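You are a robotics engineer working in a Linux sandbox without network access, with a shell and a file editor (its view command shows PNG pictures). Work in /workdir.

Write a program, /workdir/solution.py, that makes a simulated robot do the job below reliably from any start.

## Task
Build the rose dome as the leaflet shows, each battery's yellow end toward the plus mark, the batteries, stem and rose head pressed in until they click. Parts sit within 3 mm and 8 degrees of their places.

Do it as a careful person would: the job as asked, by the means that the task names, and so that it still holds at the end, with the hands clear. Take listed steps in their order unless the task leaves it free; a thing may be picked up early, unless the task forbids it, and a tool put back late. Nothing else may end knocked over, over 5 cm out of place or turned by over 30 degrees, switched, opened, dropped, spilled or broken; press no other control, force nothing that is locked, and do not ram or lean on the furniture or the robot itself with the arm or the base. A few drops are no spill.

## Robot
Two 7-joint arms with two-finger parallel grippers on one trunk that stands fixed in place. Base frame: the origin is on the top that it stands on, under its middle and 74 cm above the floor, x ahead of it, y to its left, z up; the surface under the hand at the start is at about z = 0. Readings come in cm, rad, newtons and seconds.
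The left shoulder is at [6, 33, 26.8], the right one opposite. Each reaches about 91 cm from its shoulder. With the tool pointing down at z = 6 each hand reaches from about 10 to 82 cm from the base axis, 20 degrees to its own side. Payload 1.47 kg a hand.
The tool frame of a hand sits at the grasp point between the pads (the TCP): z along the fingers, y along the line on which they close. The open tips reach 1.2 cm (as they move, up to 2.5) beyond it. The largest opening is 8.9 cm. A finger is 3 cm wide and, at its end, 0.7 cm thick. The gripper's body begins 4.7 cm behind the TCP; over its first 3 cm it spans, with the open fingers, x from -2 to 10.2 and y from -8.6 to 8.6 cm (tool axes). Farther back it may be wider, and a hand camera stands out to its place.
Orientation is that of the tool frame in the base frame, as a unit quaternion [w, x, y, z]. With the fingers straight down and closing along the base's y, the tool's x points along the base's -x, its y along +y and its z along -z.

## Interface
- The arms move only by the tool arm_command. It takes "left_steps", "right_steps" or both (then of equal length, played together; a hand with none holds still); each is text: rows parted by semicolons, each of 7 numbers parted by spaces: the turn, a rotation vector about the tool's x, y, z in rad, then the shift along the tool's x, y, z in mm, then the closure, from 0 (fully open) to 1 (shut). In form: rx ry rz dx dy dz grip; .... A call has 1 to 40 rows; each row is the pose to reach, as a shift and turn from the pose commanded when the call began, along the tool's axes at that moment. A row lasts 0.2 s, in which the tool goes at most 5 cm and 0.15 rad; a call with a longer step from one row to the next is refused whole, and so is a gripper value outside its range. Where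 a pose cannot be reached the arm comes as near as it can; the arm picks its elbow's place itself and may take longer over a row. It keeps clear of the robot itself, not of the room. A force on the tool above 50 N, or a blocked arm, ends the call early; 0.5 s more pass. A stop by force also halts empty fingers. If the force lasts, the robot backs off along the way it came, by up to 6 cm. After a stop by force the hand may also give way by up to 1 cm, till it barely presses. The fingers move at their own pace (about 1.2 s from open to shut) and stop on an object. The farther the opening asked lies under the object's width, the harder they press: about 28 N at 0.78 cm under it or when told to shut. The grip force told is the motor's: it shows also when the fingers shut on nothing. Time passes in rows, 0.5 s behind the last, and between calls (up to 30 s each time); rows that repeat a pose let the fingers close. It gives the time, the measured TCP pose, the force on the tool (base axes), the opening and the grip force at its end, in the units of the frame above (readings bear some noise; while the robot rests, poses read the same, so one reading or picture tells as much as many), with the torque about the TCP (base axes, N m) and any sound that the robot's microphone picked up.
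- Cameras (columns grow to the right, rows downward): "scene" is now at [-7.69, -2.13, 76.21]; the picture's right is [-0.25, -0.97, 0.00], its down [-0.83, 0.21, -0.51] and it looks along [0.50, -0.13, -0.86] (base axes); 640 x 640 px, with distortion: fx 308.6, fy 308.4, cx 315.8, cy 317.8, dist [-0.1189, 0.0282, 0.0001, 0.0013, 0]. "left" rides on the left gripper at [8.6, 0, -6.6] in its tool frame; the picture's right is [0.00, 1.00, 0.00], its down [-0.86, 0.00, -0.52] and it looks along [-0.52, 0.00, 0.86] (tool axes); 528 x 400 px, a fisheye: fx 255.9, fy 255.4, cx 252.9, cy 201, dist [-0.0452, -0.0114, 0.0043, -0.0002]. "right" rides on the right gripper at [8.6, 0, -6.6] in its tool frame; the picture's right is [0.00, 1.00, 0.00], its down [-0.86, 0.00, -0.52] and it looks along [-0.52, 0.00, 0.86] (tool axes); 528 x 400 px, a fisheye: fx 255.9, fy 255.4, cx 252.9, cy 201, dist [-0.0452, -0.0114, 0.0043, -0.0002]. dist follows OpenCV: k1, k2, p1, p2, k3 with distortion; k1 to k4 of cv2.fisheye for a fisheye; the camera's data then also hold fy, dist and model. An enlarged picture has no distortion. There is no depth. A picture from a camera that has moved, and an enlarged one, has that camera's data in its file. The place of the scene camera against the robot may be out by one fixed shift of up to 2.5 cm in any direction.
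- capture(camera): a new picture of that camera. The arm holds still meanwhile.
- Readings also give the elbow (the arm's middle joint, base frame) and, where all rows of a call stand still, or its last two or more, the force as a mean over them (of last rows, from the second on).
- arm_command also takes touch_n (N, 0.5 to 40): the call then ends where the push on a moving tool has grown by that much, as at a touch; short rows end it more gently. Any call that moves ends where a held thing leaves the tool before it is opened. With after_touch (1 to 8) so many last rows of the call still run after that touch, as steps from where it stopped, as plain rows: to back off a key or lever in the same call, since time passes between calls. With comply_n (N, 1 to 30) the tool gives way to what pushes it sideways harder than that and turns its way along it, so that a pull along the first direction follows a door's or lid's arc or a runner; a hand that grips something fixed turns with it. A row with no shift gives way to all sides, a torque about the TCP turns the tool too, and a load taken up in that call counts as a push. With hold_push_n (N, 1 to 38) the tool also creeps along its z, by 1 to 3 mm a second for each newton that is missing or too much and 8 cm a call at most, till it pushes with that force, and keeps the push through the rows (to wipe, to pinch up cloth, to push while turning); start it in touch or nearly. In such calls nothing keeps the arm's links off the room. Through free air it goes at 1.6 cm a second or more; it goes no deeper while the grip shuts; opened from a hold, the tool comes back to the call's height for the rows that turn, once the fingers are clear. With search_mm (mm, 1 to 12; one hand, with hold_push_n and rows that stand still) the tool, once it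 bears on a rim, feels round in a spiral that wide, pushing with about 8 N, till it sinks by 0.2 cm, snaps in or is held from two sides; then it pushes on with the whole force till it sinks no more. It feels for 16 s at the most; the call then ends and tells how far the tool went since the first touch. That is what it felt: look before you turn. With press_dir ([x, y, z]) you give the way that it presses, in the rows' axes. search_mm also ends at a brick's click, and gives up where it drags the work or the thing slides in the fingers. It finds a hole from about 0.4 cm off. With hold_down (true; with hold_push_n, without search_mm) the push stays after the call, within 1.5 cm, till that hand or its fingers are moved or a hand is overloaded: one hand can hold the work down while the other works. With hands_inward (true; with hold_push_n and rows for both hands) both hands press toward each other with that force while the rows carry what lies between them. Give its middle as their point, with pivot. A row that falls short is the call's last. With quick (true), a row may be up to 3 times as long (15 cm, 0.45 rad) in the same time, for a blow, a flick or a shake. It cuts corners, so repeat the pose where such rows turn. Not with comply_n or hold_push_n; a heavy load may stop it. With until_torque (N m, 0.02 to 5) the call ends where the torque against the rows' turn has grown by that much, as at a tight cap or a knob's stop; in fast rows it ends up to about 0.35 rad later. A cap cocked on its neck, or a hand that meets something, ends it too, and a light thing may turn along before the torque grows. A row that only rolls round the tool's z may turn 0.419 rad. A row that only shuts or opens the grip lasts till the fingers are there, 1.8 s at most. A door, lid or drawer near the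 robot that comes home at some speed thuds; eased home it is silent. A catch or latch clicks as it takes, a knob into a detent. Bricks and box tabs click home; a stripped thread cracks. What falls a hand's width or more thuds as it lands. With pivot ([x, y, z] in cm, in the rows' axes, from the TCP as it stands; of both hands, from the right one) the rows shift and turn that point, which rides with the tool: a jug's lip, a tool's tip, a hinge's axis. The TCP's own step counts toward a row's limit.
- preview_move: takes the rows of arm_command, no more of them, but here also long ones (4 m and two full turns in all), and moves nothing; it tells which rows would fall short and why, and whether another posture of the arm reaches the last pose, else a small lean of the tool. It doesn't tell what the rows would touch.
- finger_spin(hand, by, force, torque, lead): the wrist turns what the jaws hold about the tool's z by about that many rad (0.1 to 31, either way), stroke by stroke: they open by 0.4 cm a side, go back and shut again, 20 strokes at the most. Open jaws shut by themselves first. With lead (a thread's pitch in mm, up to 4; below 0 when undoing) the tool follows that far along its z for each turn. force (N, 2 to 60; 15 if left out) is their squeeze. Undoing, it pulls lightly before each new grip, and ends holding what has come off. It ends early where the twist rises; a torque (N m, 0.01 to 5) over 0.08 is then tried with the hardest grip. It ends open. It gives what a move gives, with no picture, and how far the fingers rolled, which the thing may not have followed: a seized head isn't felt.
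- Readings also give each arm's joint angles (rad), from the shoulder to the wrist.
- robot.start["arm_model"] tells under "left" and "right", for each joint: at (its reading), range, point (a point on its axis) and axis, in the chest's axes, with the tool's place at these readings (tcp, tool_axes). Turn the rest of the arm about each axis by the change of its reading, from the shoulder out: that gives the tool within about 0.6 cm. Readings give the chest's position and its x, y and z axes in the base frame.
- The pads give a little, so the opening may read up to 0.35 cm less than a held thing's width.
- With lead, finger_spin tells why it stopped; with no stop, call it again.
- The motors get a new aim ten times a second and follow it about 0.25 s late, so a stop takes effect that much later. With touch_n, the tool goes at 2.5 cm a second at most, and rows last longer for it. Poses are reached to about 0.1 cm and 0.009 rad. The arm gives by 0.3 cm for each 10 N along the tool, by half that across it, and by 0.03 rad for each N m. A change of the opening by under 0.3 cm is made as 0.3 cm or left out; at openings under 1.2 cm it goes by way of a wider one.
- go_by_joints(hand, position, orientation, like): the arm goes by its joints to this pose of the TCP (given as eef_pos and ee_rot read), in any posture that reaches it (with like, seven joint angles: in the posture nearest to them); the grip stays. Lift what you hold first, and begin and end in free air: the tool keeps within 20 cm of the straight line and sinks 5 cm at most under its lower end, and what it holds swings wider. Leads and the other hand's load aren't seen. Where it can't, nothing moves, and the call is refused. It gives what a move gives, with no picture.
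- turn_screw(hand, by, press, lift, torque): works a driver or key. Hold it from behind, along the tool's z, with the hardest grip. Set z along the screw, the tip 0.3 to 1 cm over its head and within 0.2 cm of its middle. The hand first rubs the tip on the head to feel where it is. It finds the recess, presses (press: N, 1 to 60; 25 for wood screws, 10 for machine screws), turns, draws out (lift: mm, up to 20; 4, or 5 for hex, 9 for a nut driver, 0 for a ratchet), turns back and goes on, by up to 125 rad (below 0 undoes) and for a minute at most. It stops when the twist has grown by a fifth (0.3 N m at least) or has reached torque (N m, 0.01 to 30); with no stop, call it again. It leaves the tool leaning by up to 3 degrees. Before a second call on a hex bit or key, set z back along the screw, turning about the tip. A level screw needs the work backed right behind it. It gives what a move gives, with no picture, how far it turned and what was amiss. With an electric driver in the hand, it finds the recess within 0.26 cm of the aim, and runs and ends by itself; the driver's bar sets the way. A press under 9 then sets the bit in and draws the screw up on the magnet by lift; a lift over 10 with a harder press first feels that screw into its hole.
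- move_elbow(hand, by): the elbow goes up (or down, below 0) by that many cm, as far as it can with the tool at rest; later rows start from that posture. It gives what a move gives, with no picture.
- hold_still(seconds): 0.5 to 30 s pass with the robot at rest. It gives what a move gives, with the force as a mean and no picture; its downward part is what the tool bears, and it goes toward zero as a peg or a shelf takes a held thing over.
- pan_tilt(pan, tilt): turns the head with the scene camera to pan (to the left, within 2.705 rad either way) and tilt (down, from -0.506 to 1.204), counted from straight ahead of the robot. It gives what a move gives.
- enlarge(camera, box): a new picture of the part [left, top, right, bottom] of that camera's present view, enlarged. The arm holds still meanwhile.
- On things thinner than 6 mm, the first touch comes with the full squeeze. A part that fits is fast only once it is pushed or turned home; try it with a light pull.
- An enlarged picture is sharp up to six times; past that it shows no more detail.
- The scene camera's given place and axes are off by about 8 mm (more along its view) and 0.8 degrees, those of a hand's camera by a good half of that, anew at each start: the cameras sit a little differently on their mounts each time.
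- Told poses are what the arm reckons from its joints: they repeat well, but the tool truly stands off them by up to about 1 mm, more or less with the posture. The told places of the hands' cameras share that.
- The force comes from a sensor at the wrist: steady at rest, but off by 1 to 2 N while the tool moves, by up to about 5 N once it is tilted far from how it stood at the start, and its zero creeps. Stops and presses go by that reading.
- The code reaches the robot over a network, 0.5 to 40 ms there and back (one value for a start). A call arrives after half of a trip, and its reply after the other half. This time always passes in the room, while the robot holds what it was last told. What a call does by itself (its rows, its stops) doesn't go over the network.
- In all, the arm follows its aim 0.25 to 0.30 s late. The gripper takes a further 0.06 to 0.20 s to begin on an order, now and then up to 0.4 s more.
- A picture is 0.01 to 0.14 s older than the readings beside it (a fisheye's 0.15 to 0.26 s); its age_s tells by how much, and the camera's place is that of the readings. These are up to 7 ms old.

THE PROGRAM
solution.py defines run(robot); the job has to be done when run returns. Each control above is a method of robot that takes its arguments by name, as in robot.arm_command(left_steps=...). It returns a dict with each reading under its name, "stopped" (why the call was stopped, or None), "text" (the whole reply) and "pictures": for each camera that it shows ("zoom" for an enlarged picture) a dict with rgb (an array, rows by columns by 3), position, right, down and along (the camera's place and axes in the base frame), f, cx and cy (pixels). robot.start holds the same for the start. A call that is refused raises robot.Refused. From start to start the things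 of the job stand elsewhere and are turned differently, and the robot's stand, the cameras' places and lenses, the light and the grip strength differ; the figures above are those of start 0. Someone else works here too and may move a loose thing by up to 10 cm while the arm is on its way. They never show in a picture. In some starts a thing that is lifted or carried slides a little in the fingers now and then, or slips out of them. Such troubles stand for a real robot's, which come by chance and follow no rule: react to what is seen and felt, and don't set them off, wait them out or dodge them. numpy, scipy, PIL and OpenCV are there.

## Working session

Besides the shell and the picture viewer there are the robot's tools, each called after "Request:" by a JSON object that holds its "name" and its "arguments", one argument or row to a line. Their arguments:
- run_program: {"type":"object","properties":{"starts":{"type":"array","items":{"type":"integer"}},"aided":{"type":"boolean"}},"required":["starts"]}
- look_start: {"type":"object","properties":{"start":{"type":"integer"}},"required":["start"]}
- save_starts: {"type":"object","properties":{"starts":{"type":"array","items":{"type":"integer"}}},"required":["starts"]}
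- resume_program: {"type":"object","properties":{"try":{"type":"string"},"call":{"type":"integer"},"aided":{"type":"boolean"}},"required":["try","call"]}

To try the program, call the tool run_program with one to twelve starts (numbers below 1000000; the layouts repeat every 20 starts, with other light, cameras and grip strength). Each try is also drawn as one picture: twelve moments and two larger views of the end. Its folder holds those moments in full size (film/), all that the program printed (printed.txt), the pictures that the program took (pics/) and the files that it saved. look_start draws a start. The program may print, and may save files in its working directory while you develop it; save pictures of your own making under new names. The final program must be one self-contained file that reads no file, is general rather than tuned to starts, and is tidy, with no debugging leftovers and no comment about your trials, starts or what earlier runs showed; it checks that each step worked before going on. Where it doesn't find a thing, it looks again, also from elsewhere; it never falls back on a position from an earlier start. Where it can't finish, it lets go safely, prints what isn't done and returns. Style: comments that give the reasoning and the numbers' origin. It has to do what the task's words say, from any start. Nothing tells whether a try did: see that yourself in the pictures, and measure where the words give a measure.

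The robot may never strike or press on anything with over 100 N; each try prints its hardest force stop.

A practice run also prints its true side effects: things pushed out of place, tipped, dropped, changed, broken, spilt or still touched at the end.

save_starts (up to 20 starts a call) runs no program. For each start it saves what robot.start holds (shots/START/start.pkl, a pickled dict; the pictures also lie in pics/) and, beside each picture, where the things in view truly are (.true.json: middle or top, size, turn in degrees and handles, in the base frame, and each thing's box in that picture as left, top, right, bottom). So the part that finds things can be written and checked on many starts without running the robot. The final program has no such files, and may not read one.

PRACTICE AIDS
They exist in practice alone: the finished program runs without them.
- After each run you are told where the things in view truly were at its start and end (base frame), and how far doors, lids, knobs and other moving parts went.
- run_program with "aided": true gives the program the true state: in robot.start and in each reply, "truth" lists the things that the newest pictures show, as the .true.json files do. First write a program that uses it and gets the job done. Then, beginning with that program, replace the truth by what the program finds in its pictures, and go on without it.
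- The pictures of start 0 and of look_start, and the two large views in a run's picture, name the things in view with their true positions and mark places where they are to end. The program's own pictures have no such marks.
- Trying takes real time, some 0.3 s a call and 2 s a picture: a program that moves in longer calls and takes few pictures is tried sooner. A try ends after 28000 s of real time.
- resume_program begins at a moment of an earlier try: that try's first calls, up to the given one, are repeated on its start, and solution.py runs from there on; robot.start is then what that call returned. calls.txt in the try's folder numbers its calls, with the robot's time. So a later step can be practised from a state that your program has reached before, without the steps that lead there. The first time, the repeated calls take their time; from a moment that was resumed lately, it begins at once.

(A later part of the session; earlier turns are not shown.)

```bash
cd /workdir && F='^(=====|TROUBLE|TRUE|size up|turned over|tipped|STOP|TRAVEL|SLIP|DROPPED|MAKE|gauge|closed|held|lowered|inspect|HEARD|SEARCH|SHIFT)'; awk '/===== dome/{f=1} f' runs/051_start2401/log.txt | grep -E "$F|^base|miss" | cut -c1-130 | head -52; echo "## 2407"; python3 dev/sum.py runs/051_start2407 runs/051_start2509 runs/051_start2401| grep -E "^(##|pair|trio|star)" | sed 's/<TROUBLE/</g; s/<FIND leaf pair>//g' | cut -c1-420
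```

```text
===== dome 1714.9
glance dome left [ 38.4  -14.99   0.  ] missing []
gauge [ 38.53 -14.7   -0.12] moved [ 0.13  0.29 -0.12] yaw -0.0 tilt 0.0 score 0.68
closed 2.2 28.0 off [0.04 0.02 0.01] F [0.5 0.6 0.6]
base [33.08  2.46  0.  ] moved [-0.08 -0.04  0.  ] yaw -171.0 score 0.35 top [-0. -0.  0.] 0.34
held [-0.04 -0.03 -0.  ] [-0.02 -0.77  0.  ] score 0.70 gap 2.2
lowered [ 0.06 -0.   -0.09] F [0.8 0.  0.6] M [-0.11, -0.02, 0.02] 2.2 3
base [33.16  2.55 -0.  ] moved [ 0.08  0.09 -0.01] yaw -171.0 score 0.85 top [-0.  0. -0.] 0.85
inspect [-0.09 -0.11  0.  ] turn 0.0 score 0.72
glance base left [33.16  2.55  0.  ] missing []
===== bow 1771.0
glance bow left [ 32.61 -33.36   0.  ] missing []
gauge [ 32.83 -33.26  -0.1 ] moved [ 0.22  0.1  -0.1 ] yaw 113.5 tilt 0.0 score 0.85
closed 2.2 9.8 off [ 0.02 -0.03  0.07] F [ 0.7 -0.1  1.8]
base [33.07  2.54 -0.03] moved [-0.09 -0.01 -0.03] yaw -171.0 score 0.60 top [-0.   -0.   -0.01] 0.62
held [ 0.13 -0.    0.01] [-0.23 -0.03  3.52] score 0.34 gap 2.17
lowered [0.05 0.03 3.06] F [-0.1  0.  -0.1] M [-0.07, 0.04, 0.0] 2.74 3
lowered [ 0.04 -0.03  0.37] F [0.3 0.1 0.8] M [-0.03, 0.01, 0.0] 2.85 6
inspect [-0.11 -0.04 -0.  ] turn 0.9 score 0.73
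base [33.17  2.59 -0.  ] moved [0.11 0.06 0.04] yaw -171.0 score 1.00 top [-0.  0. -0.] 1.00
inspect [-0.77  0.4   0.  ] turn 0.0 score 0.31
SHIFT [ 0.77 -0.4  -0.  ] [-0.    0.01  0.  ] 0.03 2.17 [ 0.01 -0.03  0.05]
  miss [ 0.83 -0.55 -0.  ]
  miss [ 0.17 -0.15 -0.  ]
  miss [-0.09 -0.03 -0.  ]
lowered [ 0.82 -0.65  0.12] F [-0.4  0.4 -2.2] M [0.04, 0.13, 0.0] 2.13 3
base [33.16  2.58 -0.  ] moved [-0.01 -0.01  0.  ] yaw -171.0 score 0.98 top [-0.  0. -0.] 0.98
inspect [-0.76  0.43  0.  ] turn 0.0 score 0.41
SHIFT [ 0.76 -0.43 -0.  ] [-0.02 -0.02  0.  ] 0.03 2.17 [ 0.02 -0.01  0.1 ]
  miss [ 0.84 -0.6  -0.  ]
  miss [ 0.13 -0.09 -0.  ]
  miss [ 0.02 -0.04 -0.  ]
lowered [ 0.96 -0.66  0.19] F [-0.5  0.4 -2.2] M [0.03, 0.09, -0.01] 2.13 3
base [33.15  2.57 -0.  ] moved [-0.01 -0.01  0.  ] yaw -171.0 score 0.96 top [-0.  0. -0.] 0.94
inspect [-0.74  0.41  0.  ] turn 0.0 score 0.46
SHIFT [ 0.74 -0.41 -0.  ] [ 0.01 -0.02 -0.  ] 0.04 2.13 [ 0.03 -0.01  0.04]
  miss [ 0.84 -0.53 -0.  ]
  miss [ 0.08 -0.17 -0.  ]
  miss [-0.02 -0.03 -0.  ]
lowered [ 0.88 -0.68  0.1 ] F [ 0.   0.9 -2.3] M [0.02, 0.1, 0.0] 2.13 3
base [33.15  2.58 -0.  ] moved [0.01 0.   0.  ] yaw -171.0 score 0.98 top [-0.  0. -0.] 0.98
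inspect [-0.74  0.42  0.  ] turn 0.0 score 0.45
SHIFT [ 0.74 -0.42 -0.  ] [-0.   -0.02 -0.  ] 0.03 2.13 [-0.   -0.04  0.06]
  miss [ 0.82 -0.55 -0.  ]
  miss [ 0.01  0.06 -0.  ]
  miss [-0.    0.05 -0.  ]
lowered [ 0.83 -0.47  0.51] F [-0.8 -0.1  0.8] M [-0.16, 0.08, -0.02] 2.13 3
base [33.18  2.58 -0.  ] moved [ 0.02  0.01 -0.  ] yaw -171.0 score 0.98 top [ 0.  0. -0.] 0.98
inspect [-0.77  0.41  0.  ] turn 0.0 score 0.33
TROUBLE bow the dome does not stay in the middle of the base
===== bow 1922.2
inspect [ 0.02  0.03 -0.02] turn 2.7 score 0.73
## 2407
## 051_start2407
pair: g.62 c1.35 < leaf pair the leaf pair was dropped>
pair:  g.75 < leaf pair the fingers met something on their way down>
pair: g.58 < leaf pair the fingers met something on their way down>
pair: g.60 c1.35 b.43z-. h[-.05 .05 -.].62 v1.73 v1.72 v1.73 v1.71 b.50z-.01 i[.03 -. -.03]t5.4 .55 R
trio: g.68 c4.95 b.58z-.02 h[-.18 -.09 .01].63 v2. v1.98 v1.98 v1.98 b.54z-.02 i[-.01 -.01 .03]t7.2 .68 < leaf trio it sits loose, 0.0 cm and 7 degrees off its place>
trio: g.66 c4.75 b.63z-. h[-.08 .09 .01].57 v-.04 b.57z-.01 i[.02 .05 -.03]t2.1 .64 R
star: g.59 c3.43 b.59z-.01 h[.05 -.02 .01].57 v-.13 b.54z-.01 i[-.01 -.02 -.15]t0.9 .61 R
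## 051_start2509
pair: g.65 c1.35 b.67z-.03 h[.05 -. -.].61 v5.62 v5.62 S[. -.1 -.02] v-.02 b.66z-.02 i[-.04 .03 -.03]t0.1 .68 R
trio: g.67 c4.75 *thud < leaf trio the leaf trio was dropped>
trio: <FIND leaf trio> g.61 c4.85 b.65z-. h[-.1 .22 .01].60 v3.77 v3.77 S[-.08 .11 -.07] v-.07 b.63z-. i[.04 -. -.04]t1.1 .76 L
star: g.63 c3.43 < sepal star the sepal star was dropped>
star: <FIND sepal star> g.52 c1.32 v.07 <FIND sepal star> g.41 c1.29 !refused v.21 <FIND sepal star> g.48 c1.29 v.13 <FIND sepal star> g.60 c3.43 b.56z-. h[-.01 -.05 .].49 v-.12 b.57z-.01 i[-.03 -.04 -.03]t0.9 .57 R
## 051_start2401
pair: g.61 c1.37 < leaf pair the leaf pair was dropped>
pair:  !refused g.50 c1.37 v.6  g.47 c1.37 v.63  g.55 c1.37 v.57  g.56 c1.37 v.58  g.57 c1.37 v.59  g.56 c1.37 v.55  < leaf pair it does not come to stand on its foot>
pair: g.50 c1.37 v.57  g.56 c1.37 v.58  g.70 c1.37 b.38z-. h[.06 .04 .01].77 v1.86 v1.87 v1.83 v1.86 b.61z-.02 i[.01 .01 .01]t0.4 .45 L
trio: g.50 c4.86 b.67z-.02 h[.01 . .01].57 v-. b.63z-.01 i[.02 -.07 .03]t1.5 .74 L
star: g.60 c3.46 b.62z-. h[-.02 -.04 .].53 v.99 v.98 v.98 v.96 b.62z-. i[.07 -.01 -.06]t0.2 .62 L
```

```bash
cd /workdir && ls && wc -l dev/*.py
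```

```text
dev
dev_bak_032
dev_bak_036
dev_bak_042
dev_bak_047
dev_bak_048
dev_bak_049
dev_bak_050
pics
runs
shots
solution.py
start0
sv
   128 dev/a_geom.py
   437 dev/b_arm.py
   309 dev/c_cam.py
    30 dev/cal0.py
   197 dev/d_parts.py
    23 dev/dims.py
    17 dev/dims2.py
   479 dev/e_things.py
     4 dev/ed.py
   148 dev/f_table.py
    66 dev/fake.py
   270 dev/g_cell.py
   513 dev/h_job.py
    15 dev/held_test.py
    48 dev/leaf0.py
  2606 dev/lib.py
    63 dev/lib0.py
    12 dev/mont.py
    12 dev/mosaic.py
     4 dev/resume.py
    38 dev/rose0.py
    36 dev/scan0.py
    22 dev/scan1.py
    12 dev/stats.py
    26 dev/sum.py
   944 dev/survey_prog.py
     7 dev/truth.py
   175 dev/x_exp.py
  1392 dev/xlib.py
   128 dev/y_dev.py
  8161 total
```

```bash
cd /workdir && cat dev/h_job.py
```

```text
# ---------------------------------------------------------------- the job

ATTEMPTS = 7


def rising(tool):
    """The way up by 1 cm in the plane of the pads."""
    across = tool.R[:, 1]
    way = UP - across * across[2]
    return way / way[2]


def approach(tool):
    """The way to a grip: from where the fingers clear the part, along them, then down between them."""
    over = tool.shifted(2 * rising(tool))
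    return [over.shifted(-5.2 * tool.axis), over, tool]


class Job(Cell):
    """Builds the dome, part by part: take it, line it up, lower it, press it, look at it."""

    def build(self):
        if not resumed(self):   #D
            self.survey()   #D
        self.survey()   #F
        for part in self.parts:
            if part.seat: continue   #D
            checkpoint(self, part)   #D
            lost = None
            for attempt in range(ATTEMPTS):
                try:
                    log("=====", part.name, self.last["clock"])   #D
                    if attempt:
                        self.let_go()
                    if lost:
                        self.find(lost)
                    self.build_in(part)
                    break
                except Trouble as trouble:
                    print(f"{part.name}: {trouble}")
                    log("TROUBLE", part.name, trouble)   #D
                    lost = trouble.thing if isinstance(trouble, Lost) else None
            else:
                part.seat = None
                raise Trouble(f"the {part.name} would not go in")

    def build_in(self, part):
        if part.seat is None:
            for thing in (self.base, part):
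                if thing.pose is None:
                    self.find(thing)
            self.stand_up(part)
            hand = self.take(part, self.ways_in)
            if hand is None:
                self.make_way(part)
                hand = self.take(part, self.ways_in)
            if hand is None:
                raise Trouble("no hand has room to take it and build it in")
            self.put_in(hand)
        self.inspect(part)

    def make_way(self, part):
        """Set a neighbour aside that is in the way, or else the part itself, for a better grip."""
        loose = [other for other in self.parts if other.pose and not other.seat and (other is not self.stem or other.askew)]
        loose.sort(key=lambda other: length(other.place - part.place))
        in_the_way = [other for other in loose[:4] if other is not part and self.plan(part, self.ways_in(part), [other])]
        for other in in_the_way + [part] * (part in loose):
            log("MAKE WAY", other.name)   #D
            hand = self.take(other, self.ways_aside)
            if hand:
                self.gauge_held(hand)
                return self.set_down(hand, self.ways_aside(other))

    # ---- choosing

    def free_seats(self, part):
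        taken = [other.seat.p for other in self.built()[1:] if other.name == part.name]
        return [seat for seat in part.seats() if all(length(seat.p - p) > 1 for p in taken)]

    def build_top(self):
        return max(thing.top + (thing.seat.p[2] if thing.seat else 0) for thing in self.built())

    def ways_in(self, part):
        """The part's last stretch to each of its seats, from 2 cm over all that is built so far."""
        seats = [self.base.pose * seat for seat in self.free_seats(part)]
        over = 2.0 if part.hold is part.usual else 4.5   # other holds have the fingers lower than its foot
        return [[Pose(at_height(seat.p, self.build_top() + over), seat.R), seat] for seat in seats]

    def ways_aside(self, part, count=1, R=None):
        """Its last stretch to so many bare patches of the table, near by and in easy reach, in eight turns.

        It comes to lie as it lay before, or else with the axes R.
        """
        pose = part.pose or self.origin
        pose = pose if R is None else Pose(pose.p, R)
        place = pose(part.middle)
        spots = np.mgrid[20:51:2.5, -50:51:2.5, 1:2].reshape(3, -1).T
        # Tall things need a wider berth than flat ones: the gripper's body is 8 cm wider than the fingers.
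        room = np.min([np.minimum(distance(spots), distance(spots + 9 * UP) - 8 * (distance(spots + 9 * UP) < 14))
                       for distance in self.obstacles([part])[1:]], 0)
        room = np.minimum(room, length(spots[:, None, :2] - FEET).min(1) - 15)
        merit, ends = np.minimum(room, part.core + 8) - 0.03 * (length(spots - place) + length(spots - 35 * X)), []
        foot = pose.shifted(-at_height(place, part.lowest(pose)))
        for _ in range(count):
            spot = spots[merit.argmax()]
            merit[length(spots - spot) < 12] = -np.inf
            ends += [upright(at_height(spot, 0), turn) * foot for turn in ROUND[::2]]
        return [[end.shifted(6 * UP), end] for end in ends]

    def reach(self, hand, ways, gap, touched):
        """What each of the tool's ways costs this hand, with the other one parked."""
        keys = np.round([[*way[-1].p, *way[-1].R.ravel()] for way in ways], 2) + 0.0
        _, first, back = np.unique(keys, axis=0, return_index=True, return_inverse=True)
        return hand.postures([ways[i] for i in first], gap, touched, other=False)[0][back.ravel()]

    def touched(self, part):
        """What the hand comes near on purpose when it takes the part."""
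        return [part] + self.built() * self.on_base(part)

    def finger_room(self, part, ignore=()):
        """For each grip, the room round the fingers while they close."""
        fingers = np.vstack([finger_spheres(gap) for gap in np.linspace(np.mean(part.widths), part.wide, 3)])
        takes = [part.pose * grip for grip, _ in part.grips]
        # Raised by 0.45 cm, so that what the part stands on does not count as being in the way.
        spheres = placed(np.array([take.p + 0.45 * UP for take in takes]), np.array([take.R for take in takes]), fingers)
        room = room_left(spheres, self.obstacles(self.touched(part) + list(ignore)))
        return np.where((spheres[..., 2] - spheres[..., 3]).min(1) - 0.45 > self.floor(part.place) - (0.12 if part.askew else 0.3), room, -1)

    def plan(self, part, ends, ignore=()):
        """The hands and grips (by number) that can take the part and bring it down one of the ways ends, the best first."""
        takes = [approach(part.pose * grip)[::2] for grip, _ in part.grips]
        puts = [[pose * grip for pose in way] for grip, _ in part.grips for way in ends]
        room = self.finger_room(part, ignore)
        own = np.array([cost for _, cost in part.grips]) + 12 * np.maximum(0, 0.55 - room) + 2.5 * part.tries
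        own[room < -0.15] = np.inf
        options = []
        for hand in self.hands:
            costs = own + self.reach(hand, takes, part.wide, self.touched(part) + list(ignore))
            if np.isfinite(costs).any():
                costs += self.reach(hand, puts, np.mean(part.widths), self.built()).reshape(len(takes), -1).min(1)
                options += [(cost, hand, k) for k, cost in enumerate(costs) if np.isfinite(cost)]
        options.sort(key=lambda option: option[0])
        log("plan", part.name, len(options), [(round(c, 1), h.name[0], round(float(np.arcsin(-part.grips[k][0].R[2, 0])), 2), room[k].round(2)) for c, h, k in options[:3]])   #D
        return [option[1:] for option in options]

    # ---- taking

    def take(self, part, ends):
        """Look at the part, grip it and lift it; gives the hand, or None if there is no room for that.

        ends(part) gives the ways down which the part is to go afterwards.
        """
        on_base = self.on_base(part)
        options = self.plan(part, ends(part))
        hand = options[0][0] if options else self.hands[int(part.place[1] < 0)]
        self.mind_dome(hand)
        if part is not self.dome and not part.askew and self.vacant(part, part.place):
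            self.glance(hand, part)
        for _ in range(3):
            before, room = part.pose, self.finger_room(part)
            for hand, k in self.plan(part, ends(part))[:6]:
                hand.set_gap(part.loose if on_base and part.hold is part.usual else part.wide)
                grip = part.grips[k][0]
                way = approach(before * grip)[::2]
                views = self.sight(hand, way[0], part.extent(before), way, self.touched(part))
                if views:
                    hand.glide(way[0])
                    break
            else:
                return None
            pose, score = part.gauge_built(views, before) if on_base and part.green else part.gauge(views, before)
            show(f"take_{part.name}", views, [(pose, part.outline)])   #D
            log("gauge", pose.p, "moved", pose.p - before.p, "yaw %.1f tilt %.1f score %.2f" % (np.degrees(pose.yaw), np.degrees(pose.tilt), score))   #D
            if score < part.seen:
                part.tries[k] += 1
                part.misses.append(part.place)
                raise Lost(part)
            self.record(part, pose)
            # The grip was chosen for the rough pose; it holds good if the exact one is much the same.
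            if (length(pose(grip.p) - before(grip.p)) < 1.2 and length(rotvec(pose.R @ before.R.T)) < 0.4
                    and self.finger_room(part)[k] > min(0.3, room[k] - 0.1)):
                break
        part.tries[k] += 1
        hover, over, tool = approach(part.pose * grip)
        hand.glide(hover)
        # Reaching for the foot of a fallen part, the fingers may come down on its leaves or loops a little early.
        if (hand.follow([over, tool], step=0.5, touch_n=5)
                and hand.pose.p[2] - tool.p[2] > (0.25 if part.hold is part.usual else 0.45)):
            raise Trouble("the fingers met something on their way down")
        hand.set_gap(part.squeeze)
        log("closed", hand.gap, hand.reading("finger_force"), "off", hand.pose.p - tool.p, "F", hand.force)   #D
        if not hand.grips(part):
            raise Trouble(f"the fingers closed to {hand.gap:.1f} cm, and not on it")
        hand.part, hand.held, self.origin = part, hand.pose.inverse() * part.pose, part.pose
        part.pose, part.misses = None, []
        if on_base:
            hand.glide(tool.shifted((self.build_top() + 2 - self.origin.p[2]) * UP), step=1.2)
        else:
            hand.glide(over, hover, step=1.2)
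        return hand

    def gauge_held(self, hand):
        """See how the part sits in the fingers now."""
        part = hand.part
        points = hand.held(part.held_outline(hand.held.inverse()(hand.camera.p))[:, :3])
        middle, radius = points.mean(0), length(points - points.mean(0)).max()
        here = hand.aim
        if part.green:
            hand.follow([self.backdrop(hand, here(middle), radius + 0.3)])
        view = hand.shot(hand.pose(points), 1.5)
        log("backdrop", hand.aim.p - here.p)   #D
        hand.glide(here)
        guess = view.tool * hand.held
        view.load = ()
        pose, score = part.gauge_held(view, guess)
        show(f"held_{part.name}", view, [(pose, part.held_outline)])   #D
        log("held", (pose.p - guess.p) @ view.tool.R, np.degrees(rotvec(pose.R @ guess.R.T) @ view.tool.R), "score %.2f" % score, "gap", hand.gap)   #D
        if score >= SEEN:
            hand.held = view.tool.inverse() * pose

    # ---- building in

    def landmarks(self):
        """Outlines in the base's frame: one by which the build is found, and that of its free top."""
        if not self.cover.seat:
            return base_outline, base_outline
        if self.dome.seat:
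            return (moved(self.dome.seat, knob_outline),) * 2
        if not self.stem.seat:
            return moved(self.cover.seat, cover_outline), post_outline
        moss = moved(self.cover.seat, moss_outline)

        def mound(eye):
            return np.vstack([moss(eye), plinth_outline(eye)])
        bare = self.built()[-1]
        if bare is self.stem or bare.height + bare.top < 11:
            low = POST_TOP + 0.6 if bare is self.stem else bare.height + 1.9
            return mound, lambda eye: shaft_outline(low, self.stem.height + STEM_LENGTH, eye)
        return mound, mound

    def gauge_base(self, views, whole, top):
        turn = 0.05 if whole is base_outline else FIXED
        standing = upright(at_height(self.base.pose.p, 0), self.base.pose.yaw)
        pose, score = locate(views, whole, [standing], 1.6, [0.3, 0.3, 0.04, FIXED, FIXED, turn])
        if score < 0.7 * SEEN:   # the build itself hides much of it
            show("lost_base", views, [(pose, whole)])   #D
            raise Lost(self.base)
        exact, share = fit(views, top, pose, [0.08, 0.08, 0.03, FIXED, FIXED, FIXED], 0.15)
        show("base", views, [(pose, whole), (exact, top)])   #D
        log("base", pose.p, "moved", pose.p - self.base.pose.p, "yaw %.1f score %.2f" % (np.degrees(pose.yaw), score), "top", exact.p - pose.p, "%.2f" % share)   #D
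        self.record(self.base, exact if share > 0.5 else pose)

    def line_up(self, hand, part):
        """Bring the part over the best of its seats and measure both; gives that seat."""
        seats = self.free_seats(part)
        ways = [[pose * hand.held.inverse() for pose in way] for way in self.ways_in(part)]
        costs = self.reach(hand, ways, hand.gap, self.built())
        points = self.base.pose(np.vstack([all_round(outline) for outline in self.landmarks()]))
        for i in np.argsort(costs)[:4]:
            views = np.isfinite(costs[i]) and self.sight(hand, ways[i][0], points, ways[i], self.built())
            if views:
                self.gauge_base(views, *self.landmarks())
                self.gauge_held(hand)
                hand.glide(ways[i][0])
                return seats[i]
        raise Trouble("there is no room to bring it over the base")

    def sink(self, hand, goal, till=-0.8, force=3, step=0.4):
        """Go straight down, at most till so far over goal; True if the load bears on something first."""
        if hand.aim.p[2] < goal.p[2] + till:
            return False
        stopped = hand.follow([Pose(at_height(hand.aim.p, goal.p[2] + till), goal.R)], step=step, touch_n=force)
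        if stopped: log("lowered", hand.pose.p - goal.p, "F", hand.force - self.unloaded, "M", hand.reading("moment"), hand.gap, force)   #D
        return bool(stopped)

    def lower(self, hand, pose):
        """Lower the part to pose, feeling for the way in where it lands on a rim. True when it is down."""
        part = hand.part
        goal, clicks = pose * hand.held.inverse(), self.clicks
        hand.glide(Pose(at_height(goal.p, hand.aim.p[2]), goal.R))
        self.unloaded = hand.force
        # The force reads up to 2 N off while the tool moves, so a first light touch may be none.
        if all(self.sink(hand, goal, part.lead + 0.4, force) for force in (3, 5)):
            return False
        for force in part.pushes:
            # A stop takes 0.25 s, so the rim is passed slowly.
            bears = self.sink(hand, goal, part.lead - 0.5, force, 0.15) or self.sink(hand, goal, force=force, step=0.3)
            over = hand.pose.p[2] - goal.p[2]
            if self.clicks > clicks or not bears or over < part.slack:
                return bears or self.clicks > clicks
            if over > part.lead - 0.6 and force == 6:   # a mere graze would have given way to that
                hand.send([hand.aim] * 3, hold_push_n=5, search_mm=3, press_dir=[round(float(v), 3) for v in -hand.aim.R[2]])
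                log("SEARCH", hand.pose.p - goal.p, self.last["text"][:0], self.last["stopped"])   #D
                if self.clicks > clicks:
                    return True
        # Held askew, it may jam on its guide; let go, it slides down by itself.
        return not part.click and over < part.lead - 1.0

    def press(self, hand, clicks):
        """Push down in steps of up to 8 N till the part clicks; 40 N is more than any of them needs."""
        # A push from a bent arm also pushes toward its shoulder; the aim is moved against that.
        out = hand.aim.p - hand.chain.shoulder
        sway = out * [1, 1, 0] * out[2] / (out[:2] @ out[:2])
        for _ in range(26):
            felt = hand.force - self.unloaded
            if self.clicks > clicks or felt[2] > 40:
                break
            sink = 0.03 * min(8, 44 - felt[2])
            stopped = hand.send([hand.aim.shifted(sink * (sway - UP) + 0.01 * felt * [1, 1, 0])])
            log("  press", hand.pose.p, hand.force - self.unloaded, hand.gap)   #D
            if stopped:
                break
        hand.send([Pose(hand.pose.p, hand.aim.R)])
        return self.clicks > clicks

    def withdrawn(self, hand):
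        """The tool's pose raised in the plane of the pads, till the fingers are 2 cm over the build."""
        lowest = hand.aim(finger_spheres(hand.gap)[:, :3])[:, 2].min() - 0.35
        return hand.aim.shifted(max(self.build_top() + 2 - lowest, 0) * rising(hand.aim))

    def release(self, hand, part, opening):
        """Open the fingers. Where they may be under the part, they back out level before they go up."""
        hand.set_gap(opening)
        if part.hold is not part.usual:
            eased = hand.aim.shifted(0.25 * UP)
            hand.follow([eased, eased.shifted(-4 * heading(bearing(eased.axis)))], step=0.4, touch_n=4)
            part.hold_by(part.usual)

    def put_in(self, hand):
        """Carry the hand's part to the base, low over the table, set it in its place and let go."""
        part = hand.part
        for _ in range(3):
            seat, clicks = self.line_up(hand, part), self.clicks
            above = hand.aim
            try:
                down = self.lower(hand, self.base.pose * seat) and (not part.click or self.press(hand, clicks))
            except Lost:   # it has slid out right over its place, so that is where it is looked for
                down = True
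            if down:
                hand.part, part.seat, part.fast = None, seat, self.clicks > clicks
                self.record(part, self.base.pose * seat)
                self.release(hand, part, part.loose)
                self.builder = hand, self.base.pose.inverse() * self.withdrawn(hand)
                return hand.glide(self.withdrawn(hand), step=1.5)
            hand.glide(Pose(at_height(hand.aim.p, above.p[2]), hand.aim.R), step=1.0)
        raise Trouble("it does not go home")

    def view_built(self, part):
        """The pose in which a part is seen in the build, with the hand clear of it."""
        hand, above = self.builder
        # The base is light and goes along with whatever steers a part, so it is measured in the same pictures.
        marks = (plinth_outline,) * 2 if part is self.dome else () if self.dome.seat else self.landmarks()
        points = np.vstack([self.base.pose(all_round(mark)) for mark in marks] + [part.extent(part.pose)] * (part is not self.dome))
        sights = (self.sight(hand, self.base.pose * Pose(R=rot(turn * UP)) * above, points)
                  for turn in (0, 0.8, -0.8, 1.6, -1.6, np.pi))
        views = next(filter(None, sights), None)
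        if not views:
            raise Trouble(f"there is no room to look at the {part.name} in its place")
        if marks:
            self.gauge_base(views, *marks)
        pose, score = part.gauge_built(views, part.pose)
        show(f"inspect_{part.name}", views, [(pose, part.outline)])   #D
        log("inspect", pose.p - part.pose.p, "turn %.1f score %.2f" % (np.degrees(length(rotvec(pose.R @ part.pose.R.T))), score))   #D
        return pose if score >= part.seen else None

    def inspect(self, part):
        """See that the part stays in its place; if not, it counts as loose again."""
        pose = self.view_built(part)
        if pose is None:
            part.seat = None
            raise Lost(part)
        off, turn = pose.p - part.pose.p, length(rotvec(pose.R @ part.pose.R.T))
        if max(length(off[:2]), abs(off[2])) > part.play or turn > np.radians(5.5) or part.click and not part.fast:
            part.seat, part.pose = None, pose
            raise Trouble(f"it sits loose, {length(off):.1f} cm and {np.degrees(turn):.0f} degrees off its place")
        if self.dome.seat:
            self.centre_dome(pose if part is self.dome else self.view_built(self.dome))
        if part is not self.parts[-1]:
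            self.glance(self.builder[0], self.base)

    def centre_dome(self, pose):
        """Nothing guides the dome, and the bow may drag it; it has to be seen well within the task's 3 mm."""
        for allowed in (0.16, 0.19, 0.22, 0.25):
            if pose is None:
                raise Trouble("the dome's foot is not to be seen on the base")
            if length((pose.p - self.dome.pose.p)[:2]) < allowed:
                return
            self.shift_dome(pose, (self.dome.pose.p - pose.p) * [1, 1, 0])
            pose = self.view_built(self.dome)
        raise Trouble("the dome does not stay in the middle of the base")

    def shift_dome(self, pose, by):
        """Lift the dome a little by the top of its knob, across the bow's loops, and shift it."""
        hand, dome = self.builder[0], self.dome
        pose = upright(pose.p, self.base.pose.yaw)
        options = grips([0, np.pi], LEANS[:5], FLANGE + 1.55, KNOB_TOP - 0.6, 2.1)
        ways = [approach(pose * grip)[::2] for grip, _ in options]
        k = np.argmin(self.reach(hand, ways, dome.wide, self.built()) + [cost for _, cost in options])
        hand.set_gap(dome.wide)
        views = self.sight(hand, ways[k][0], dome.extent(pose), ways[k], self.built())
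        if not views:
            raise Trouble("there is no room to take the dome by its knob")
        # The knob is measured itself, so that closing on it does not move the dome.
        knob, score = fit(views, knob_outline, pose, [0.1, 0.1, 0.03, FIXED, FIXED, FIXED])
        show("knob", views, [(knob, knob_outline)])   #D
        hover, over, tool = approach((knob if score >= SEEN else pose) * options[k][0])
        hand.glide(hover)
        if not hand.follow([over, tool], step=0.5, touch_n=5):
            hand.set_gap(0)
            foot = hand.pose.inverse()(pose.p)
            log("SHIFT", by, knob.p - pose.p, round(score, 2), hand.gap, hand.pose.p - tool.p)   #D
            hand.glide(tool.shifted(0.4 * UP), step=0.2)
            hand.align(foot, pose.p + by)
            self.sink(hand, tool, step=0.15)
            hand.set_gap(dome.wide)
        hand.glide(over, hover, step=1.5)

    # ---- putting aside

    def set_down(self, hand, ends):
        """Put what the hand holds down at the end of one of these ways of the part, or else elsewhere, and go up."""
        part = hand.part
        spare = self.ways_aside(part, 5)
        ways = [[pose * hand.held.inverse() for pose in way] for way in ends + spare]
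        costs = [20 * way[-1].tilt + 6 * (way in spare) for way in ends + spare]
        chosen = hand.go(ways, costs, touched=self.boards)
        self.unloaded = hand.force   #D
        # With no way to anywhere, it is at least lowered onto what is under it.
        self.sink(hand, hand.aim.shifted(-part.lowest(hand.aim * hand.held) * UP) if chosen is None else ways[chosen][-1])
        self.record(part, hand.pose * hand.held)
        hand.part = None
        self.release(hand, part, part.wide)
        part.lies(None)
        hand.follow(approach(hand.aim)[:1], step=1.5)
        self.overhead(hand, part.place)

    def stand_up(self, part):
        """Bring a fallen part back on its foot: from upside down onto its side, and from there upright."""
        for _ in range(6):
            if part.pose.tilt < STANDING or part.hold is part.sideways:
                return
            if part.hold is part.overturned:
                self.turn_over(part)
            else:
                self.tip_over(part)
            self.find(part)
        raise Trouble("it does not come to stand on its foot")

    def turn_over(self, part):
        """Take it by its foot, lean the hand over as far as it goes, and set it down; its weight does the rest."""
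        hand = self.take(part, self.ways_aside)
        if hand is None:
            raise Trouble("no hand has room to turn it over")
        # The farther it leans, the higher the hand has to stay for its body to clear the table: (lean, by how much).
        leans = (((-1.3, 2.2), (-1.15, 1.3), (-1.0, 0.6), (-0.85, 0)) if hand.held.axis[0] > 0 else
                 ((0.85, 2.2), (0.75, 1.3), (0.6, 0.6), (0.45, 0)))
        self.set_down(hand, [[pose.shifted(higher * UP) for pose in way] for lean, higher in leans
                             for way in self.ways_aside(part, 2, pointing_down(0, lean) @ hand.held.R)])
        log("turned over", np.degrees(part.pose.tilt), part.pose.p)   #D

    def tip_over(self, part):
        """Stroke the top of a part that lies on its side toward its foot, with the fingers shut."""
        way, points = -heading(bearing(part.pose.axis)), part.extent(part.pose)
        top, floor = points[points[:, 2] > points[:, 2].max() - 0.2].mean(0), self.floor(part.place)
        # The tips pass over it once it stands; 1.5 cm take it well past its balance.
        height = floor + max(part.extent(Pose())[:, 2].max() + 0.15, 0.75 * (top[2] - floor))
        strokes = grips(bearing(way) + ROUND[::4], LEANS[:5], height, height + 0.3, 0)
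        ways = [[tool.shifted(at_height(top, 0) + by) for by in (6 * UP - 3.5 * way, -3.5 * way, 1.5 * way)] for tool, _ in strokes]
        self.record(part, None)
        for hand in self.hands[::1 if top[1] > 0 else -1]:
            self.park(hand.other)
            hand.set_gap(0)
            chosen = hand.go(ways, [cost for _, cost in strokes], need=0.3)
            if chosen is not None:
                hand.follow(ways[chosen][1:], step=0.3, touch_n=3)
                log("tipped", chosen, height, hand.pose.p - ways[chosen][-1].p)   #D
                return hand.glide(hand.aim.shifted(6 * UP))
        raise Trouble("no hand has room to tip it upright")

    def let_go(self):
        """After trouble: put back what a hand holds, open the fingers and go up."""
        for hand in self.hands:
            if hand.part:
                hand.follow([hand.aim.shifted(UP)])
                self.set_down(hand, [[self.origin.shifted(6 * UP), self.origin]])
            elif hand.pose.p[2] < 28:
                hand.set_gap(min(hand.gap + 1.2, FULL_GAP))
                hand.follow(approach(hand.aim)[1::-1], step=1.5)
                self.overhead(hand, hand.pose.p)

    def stand_back(self):
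        """Leave both hands empty and out at the sides."""
        for step in (self.let_go, self.let_go, *(partial(self.park, hand) for hand in self.hands)):
            try:
                step()
            except (Trouble, self.robot.Refused) as trouble:
                print(f"While standing back: {trouble}.")


def run(robot):
    job = Job(robot)
    try:
        if not experiment(job):   #D
            job.build()   #D
        job.build()   #F
    except (Trouble, robot.Refused) as trouble:
        print(f"Stopped: {trouble}.")
        log("GAVE UP", trouble)   #D
    job.stand_back()
    undone = [part.name for part in job.parts if part.seat is None]
    print(f"Not built in: {', '.join(undone)}." if undone else "The rose dome is built.")
    verdict(job)   #D
    log("END", job.last["clock"])   #D
```

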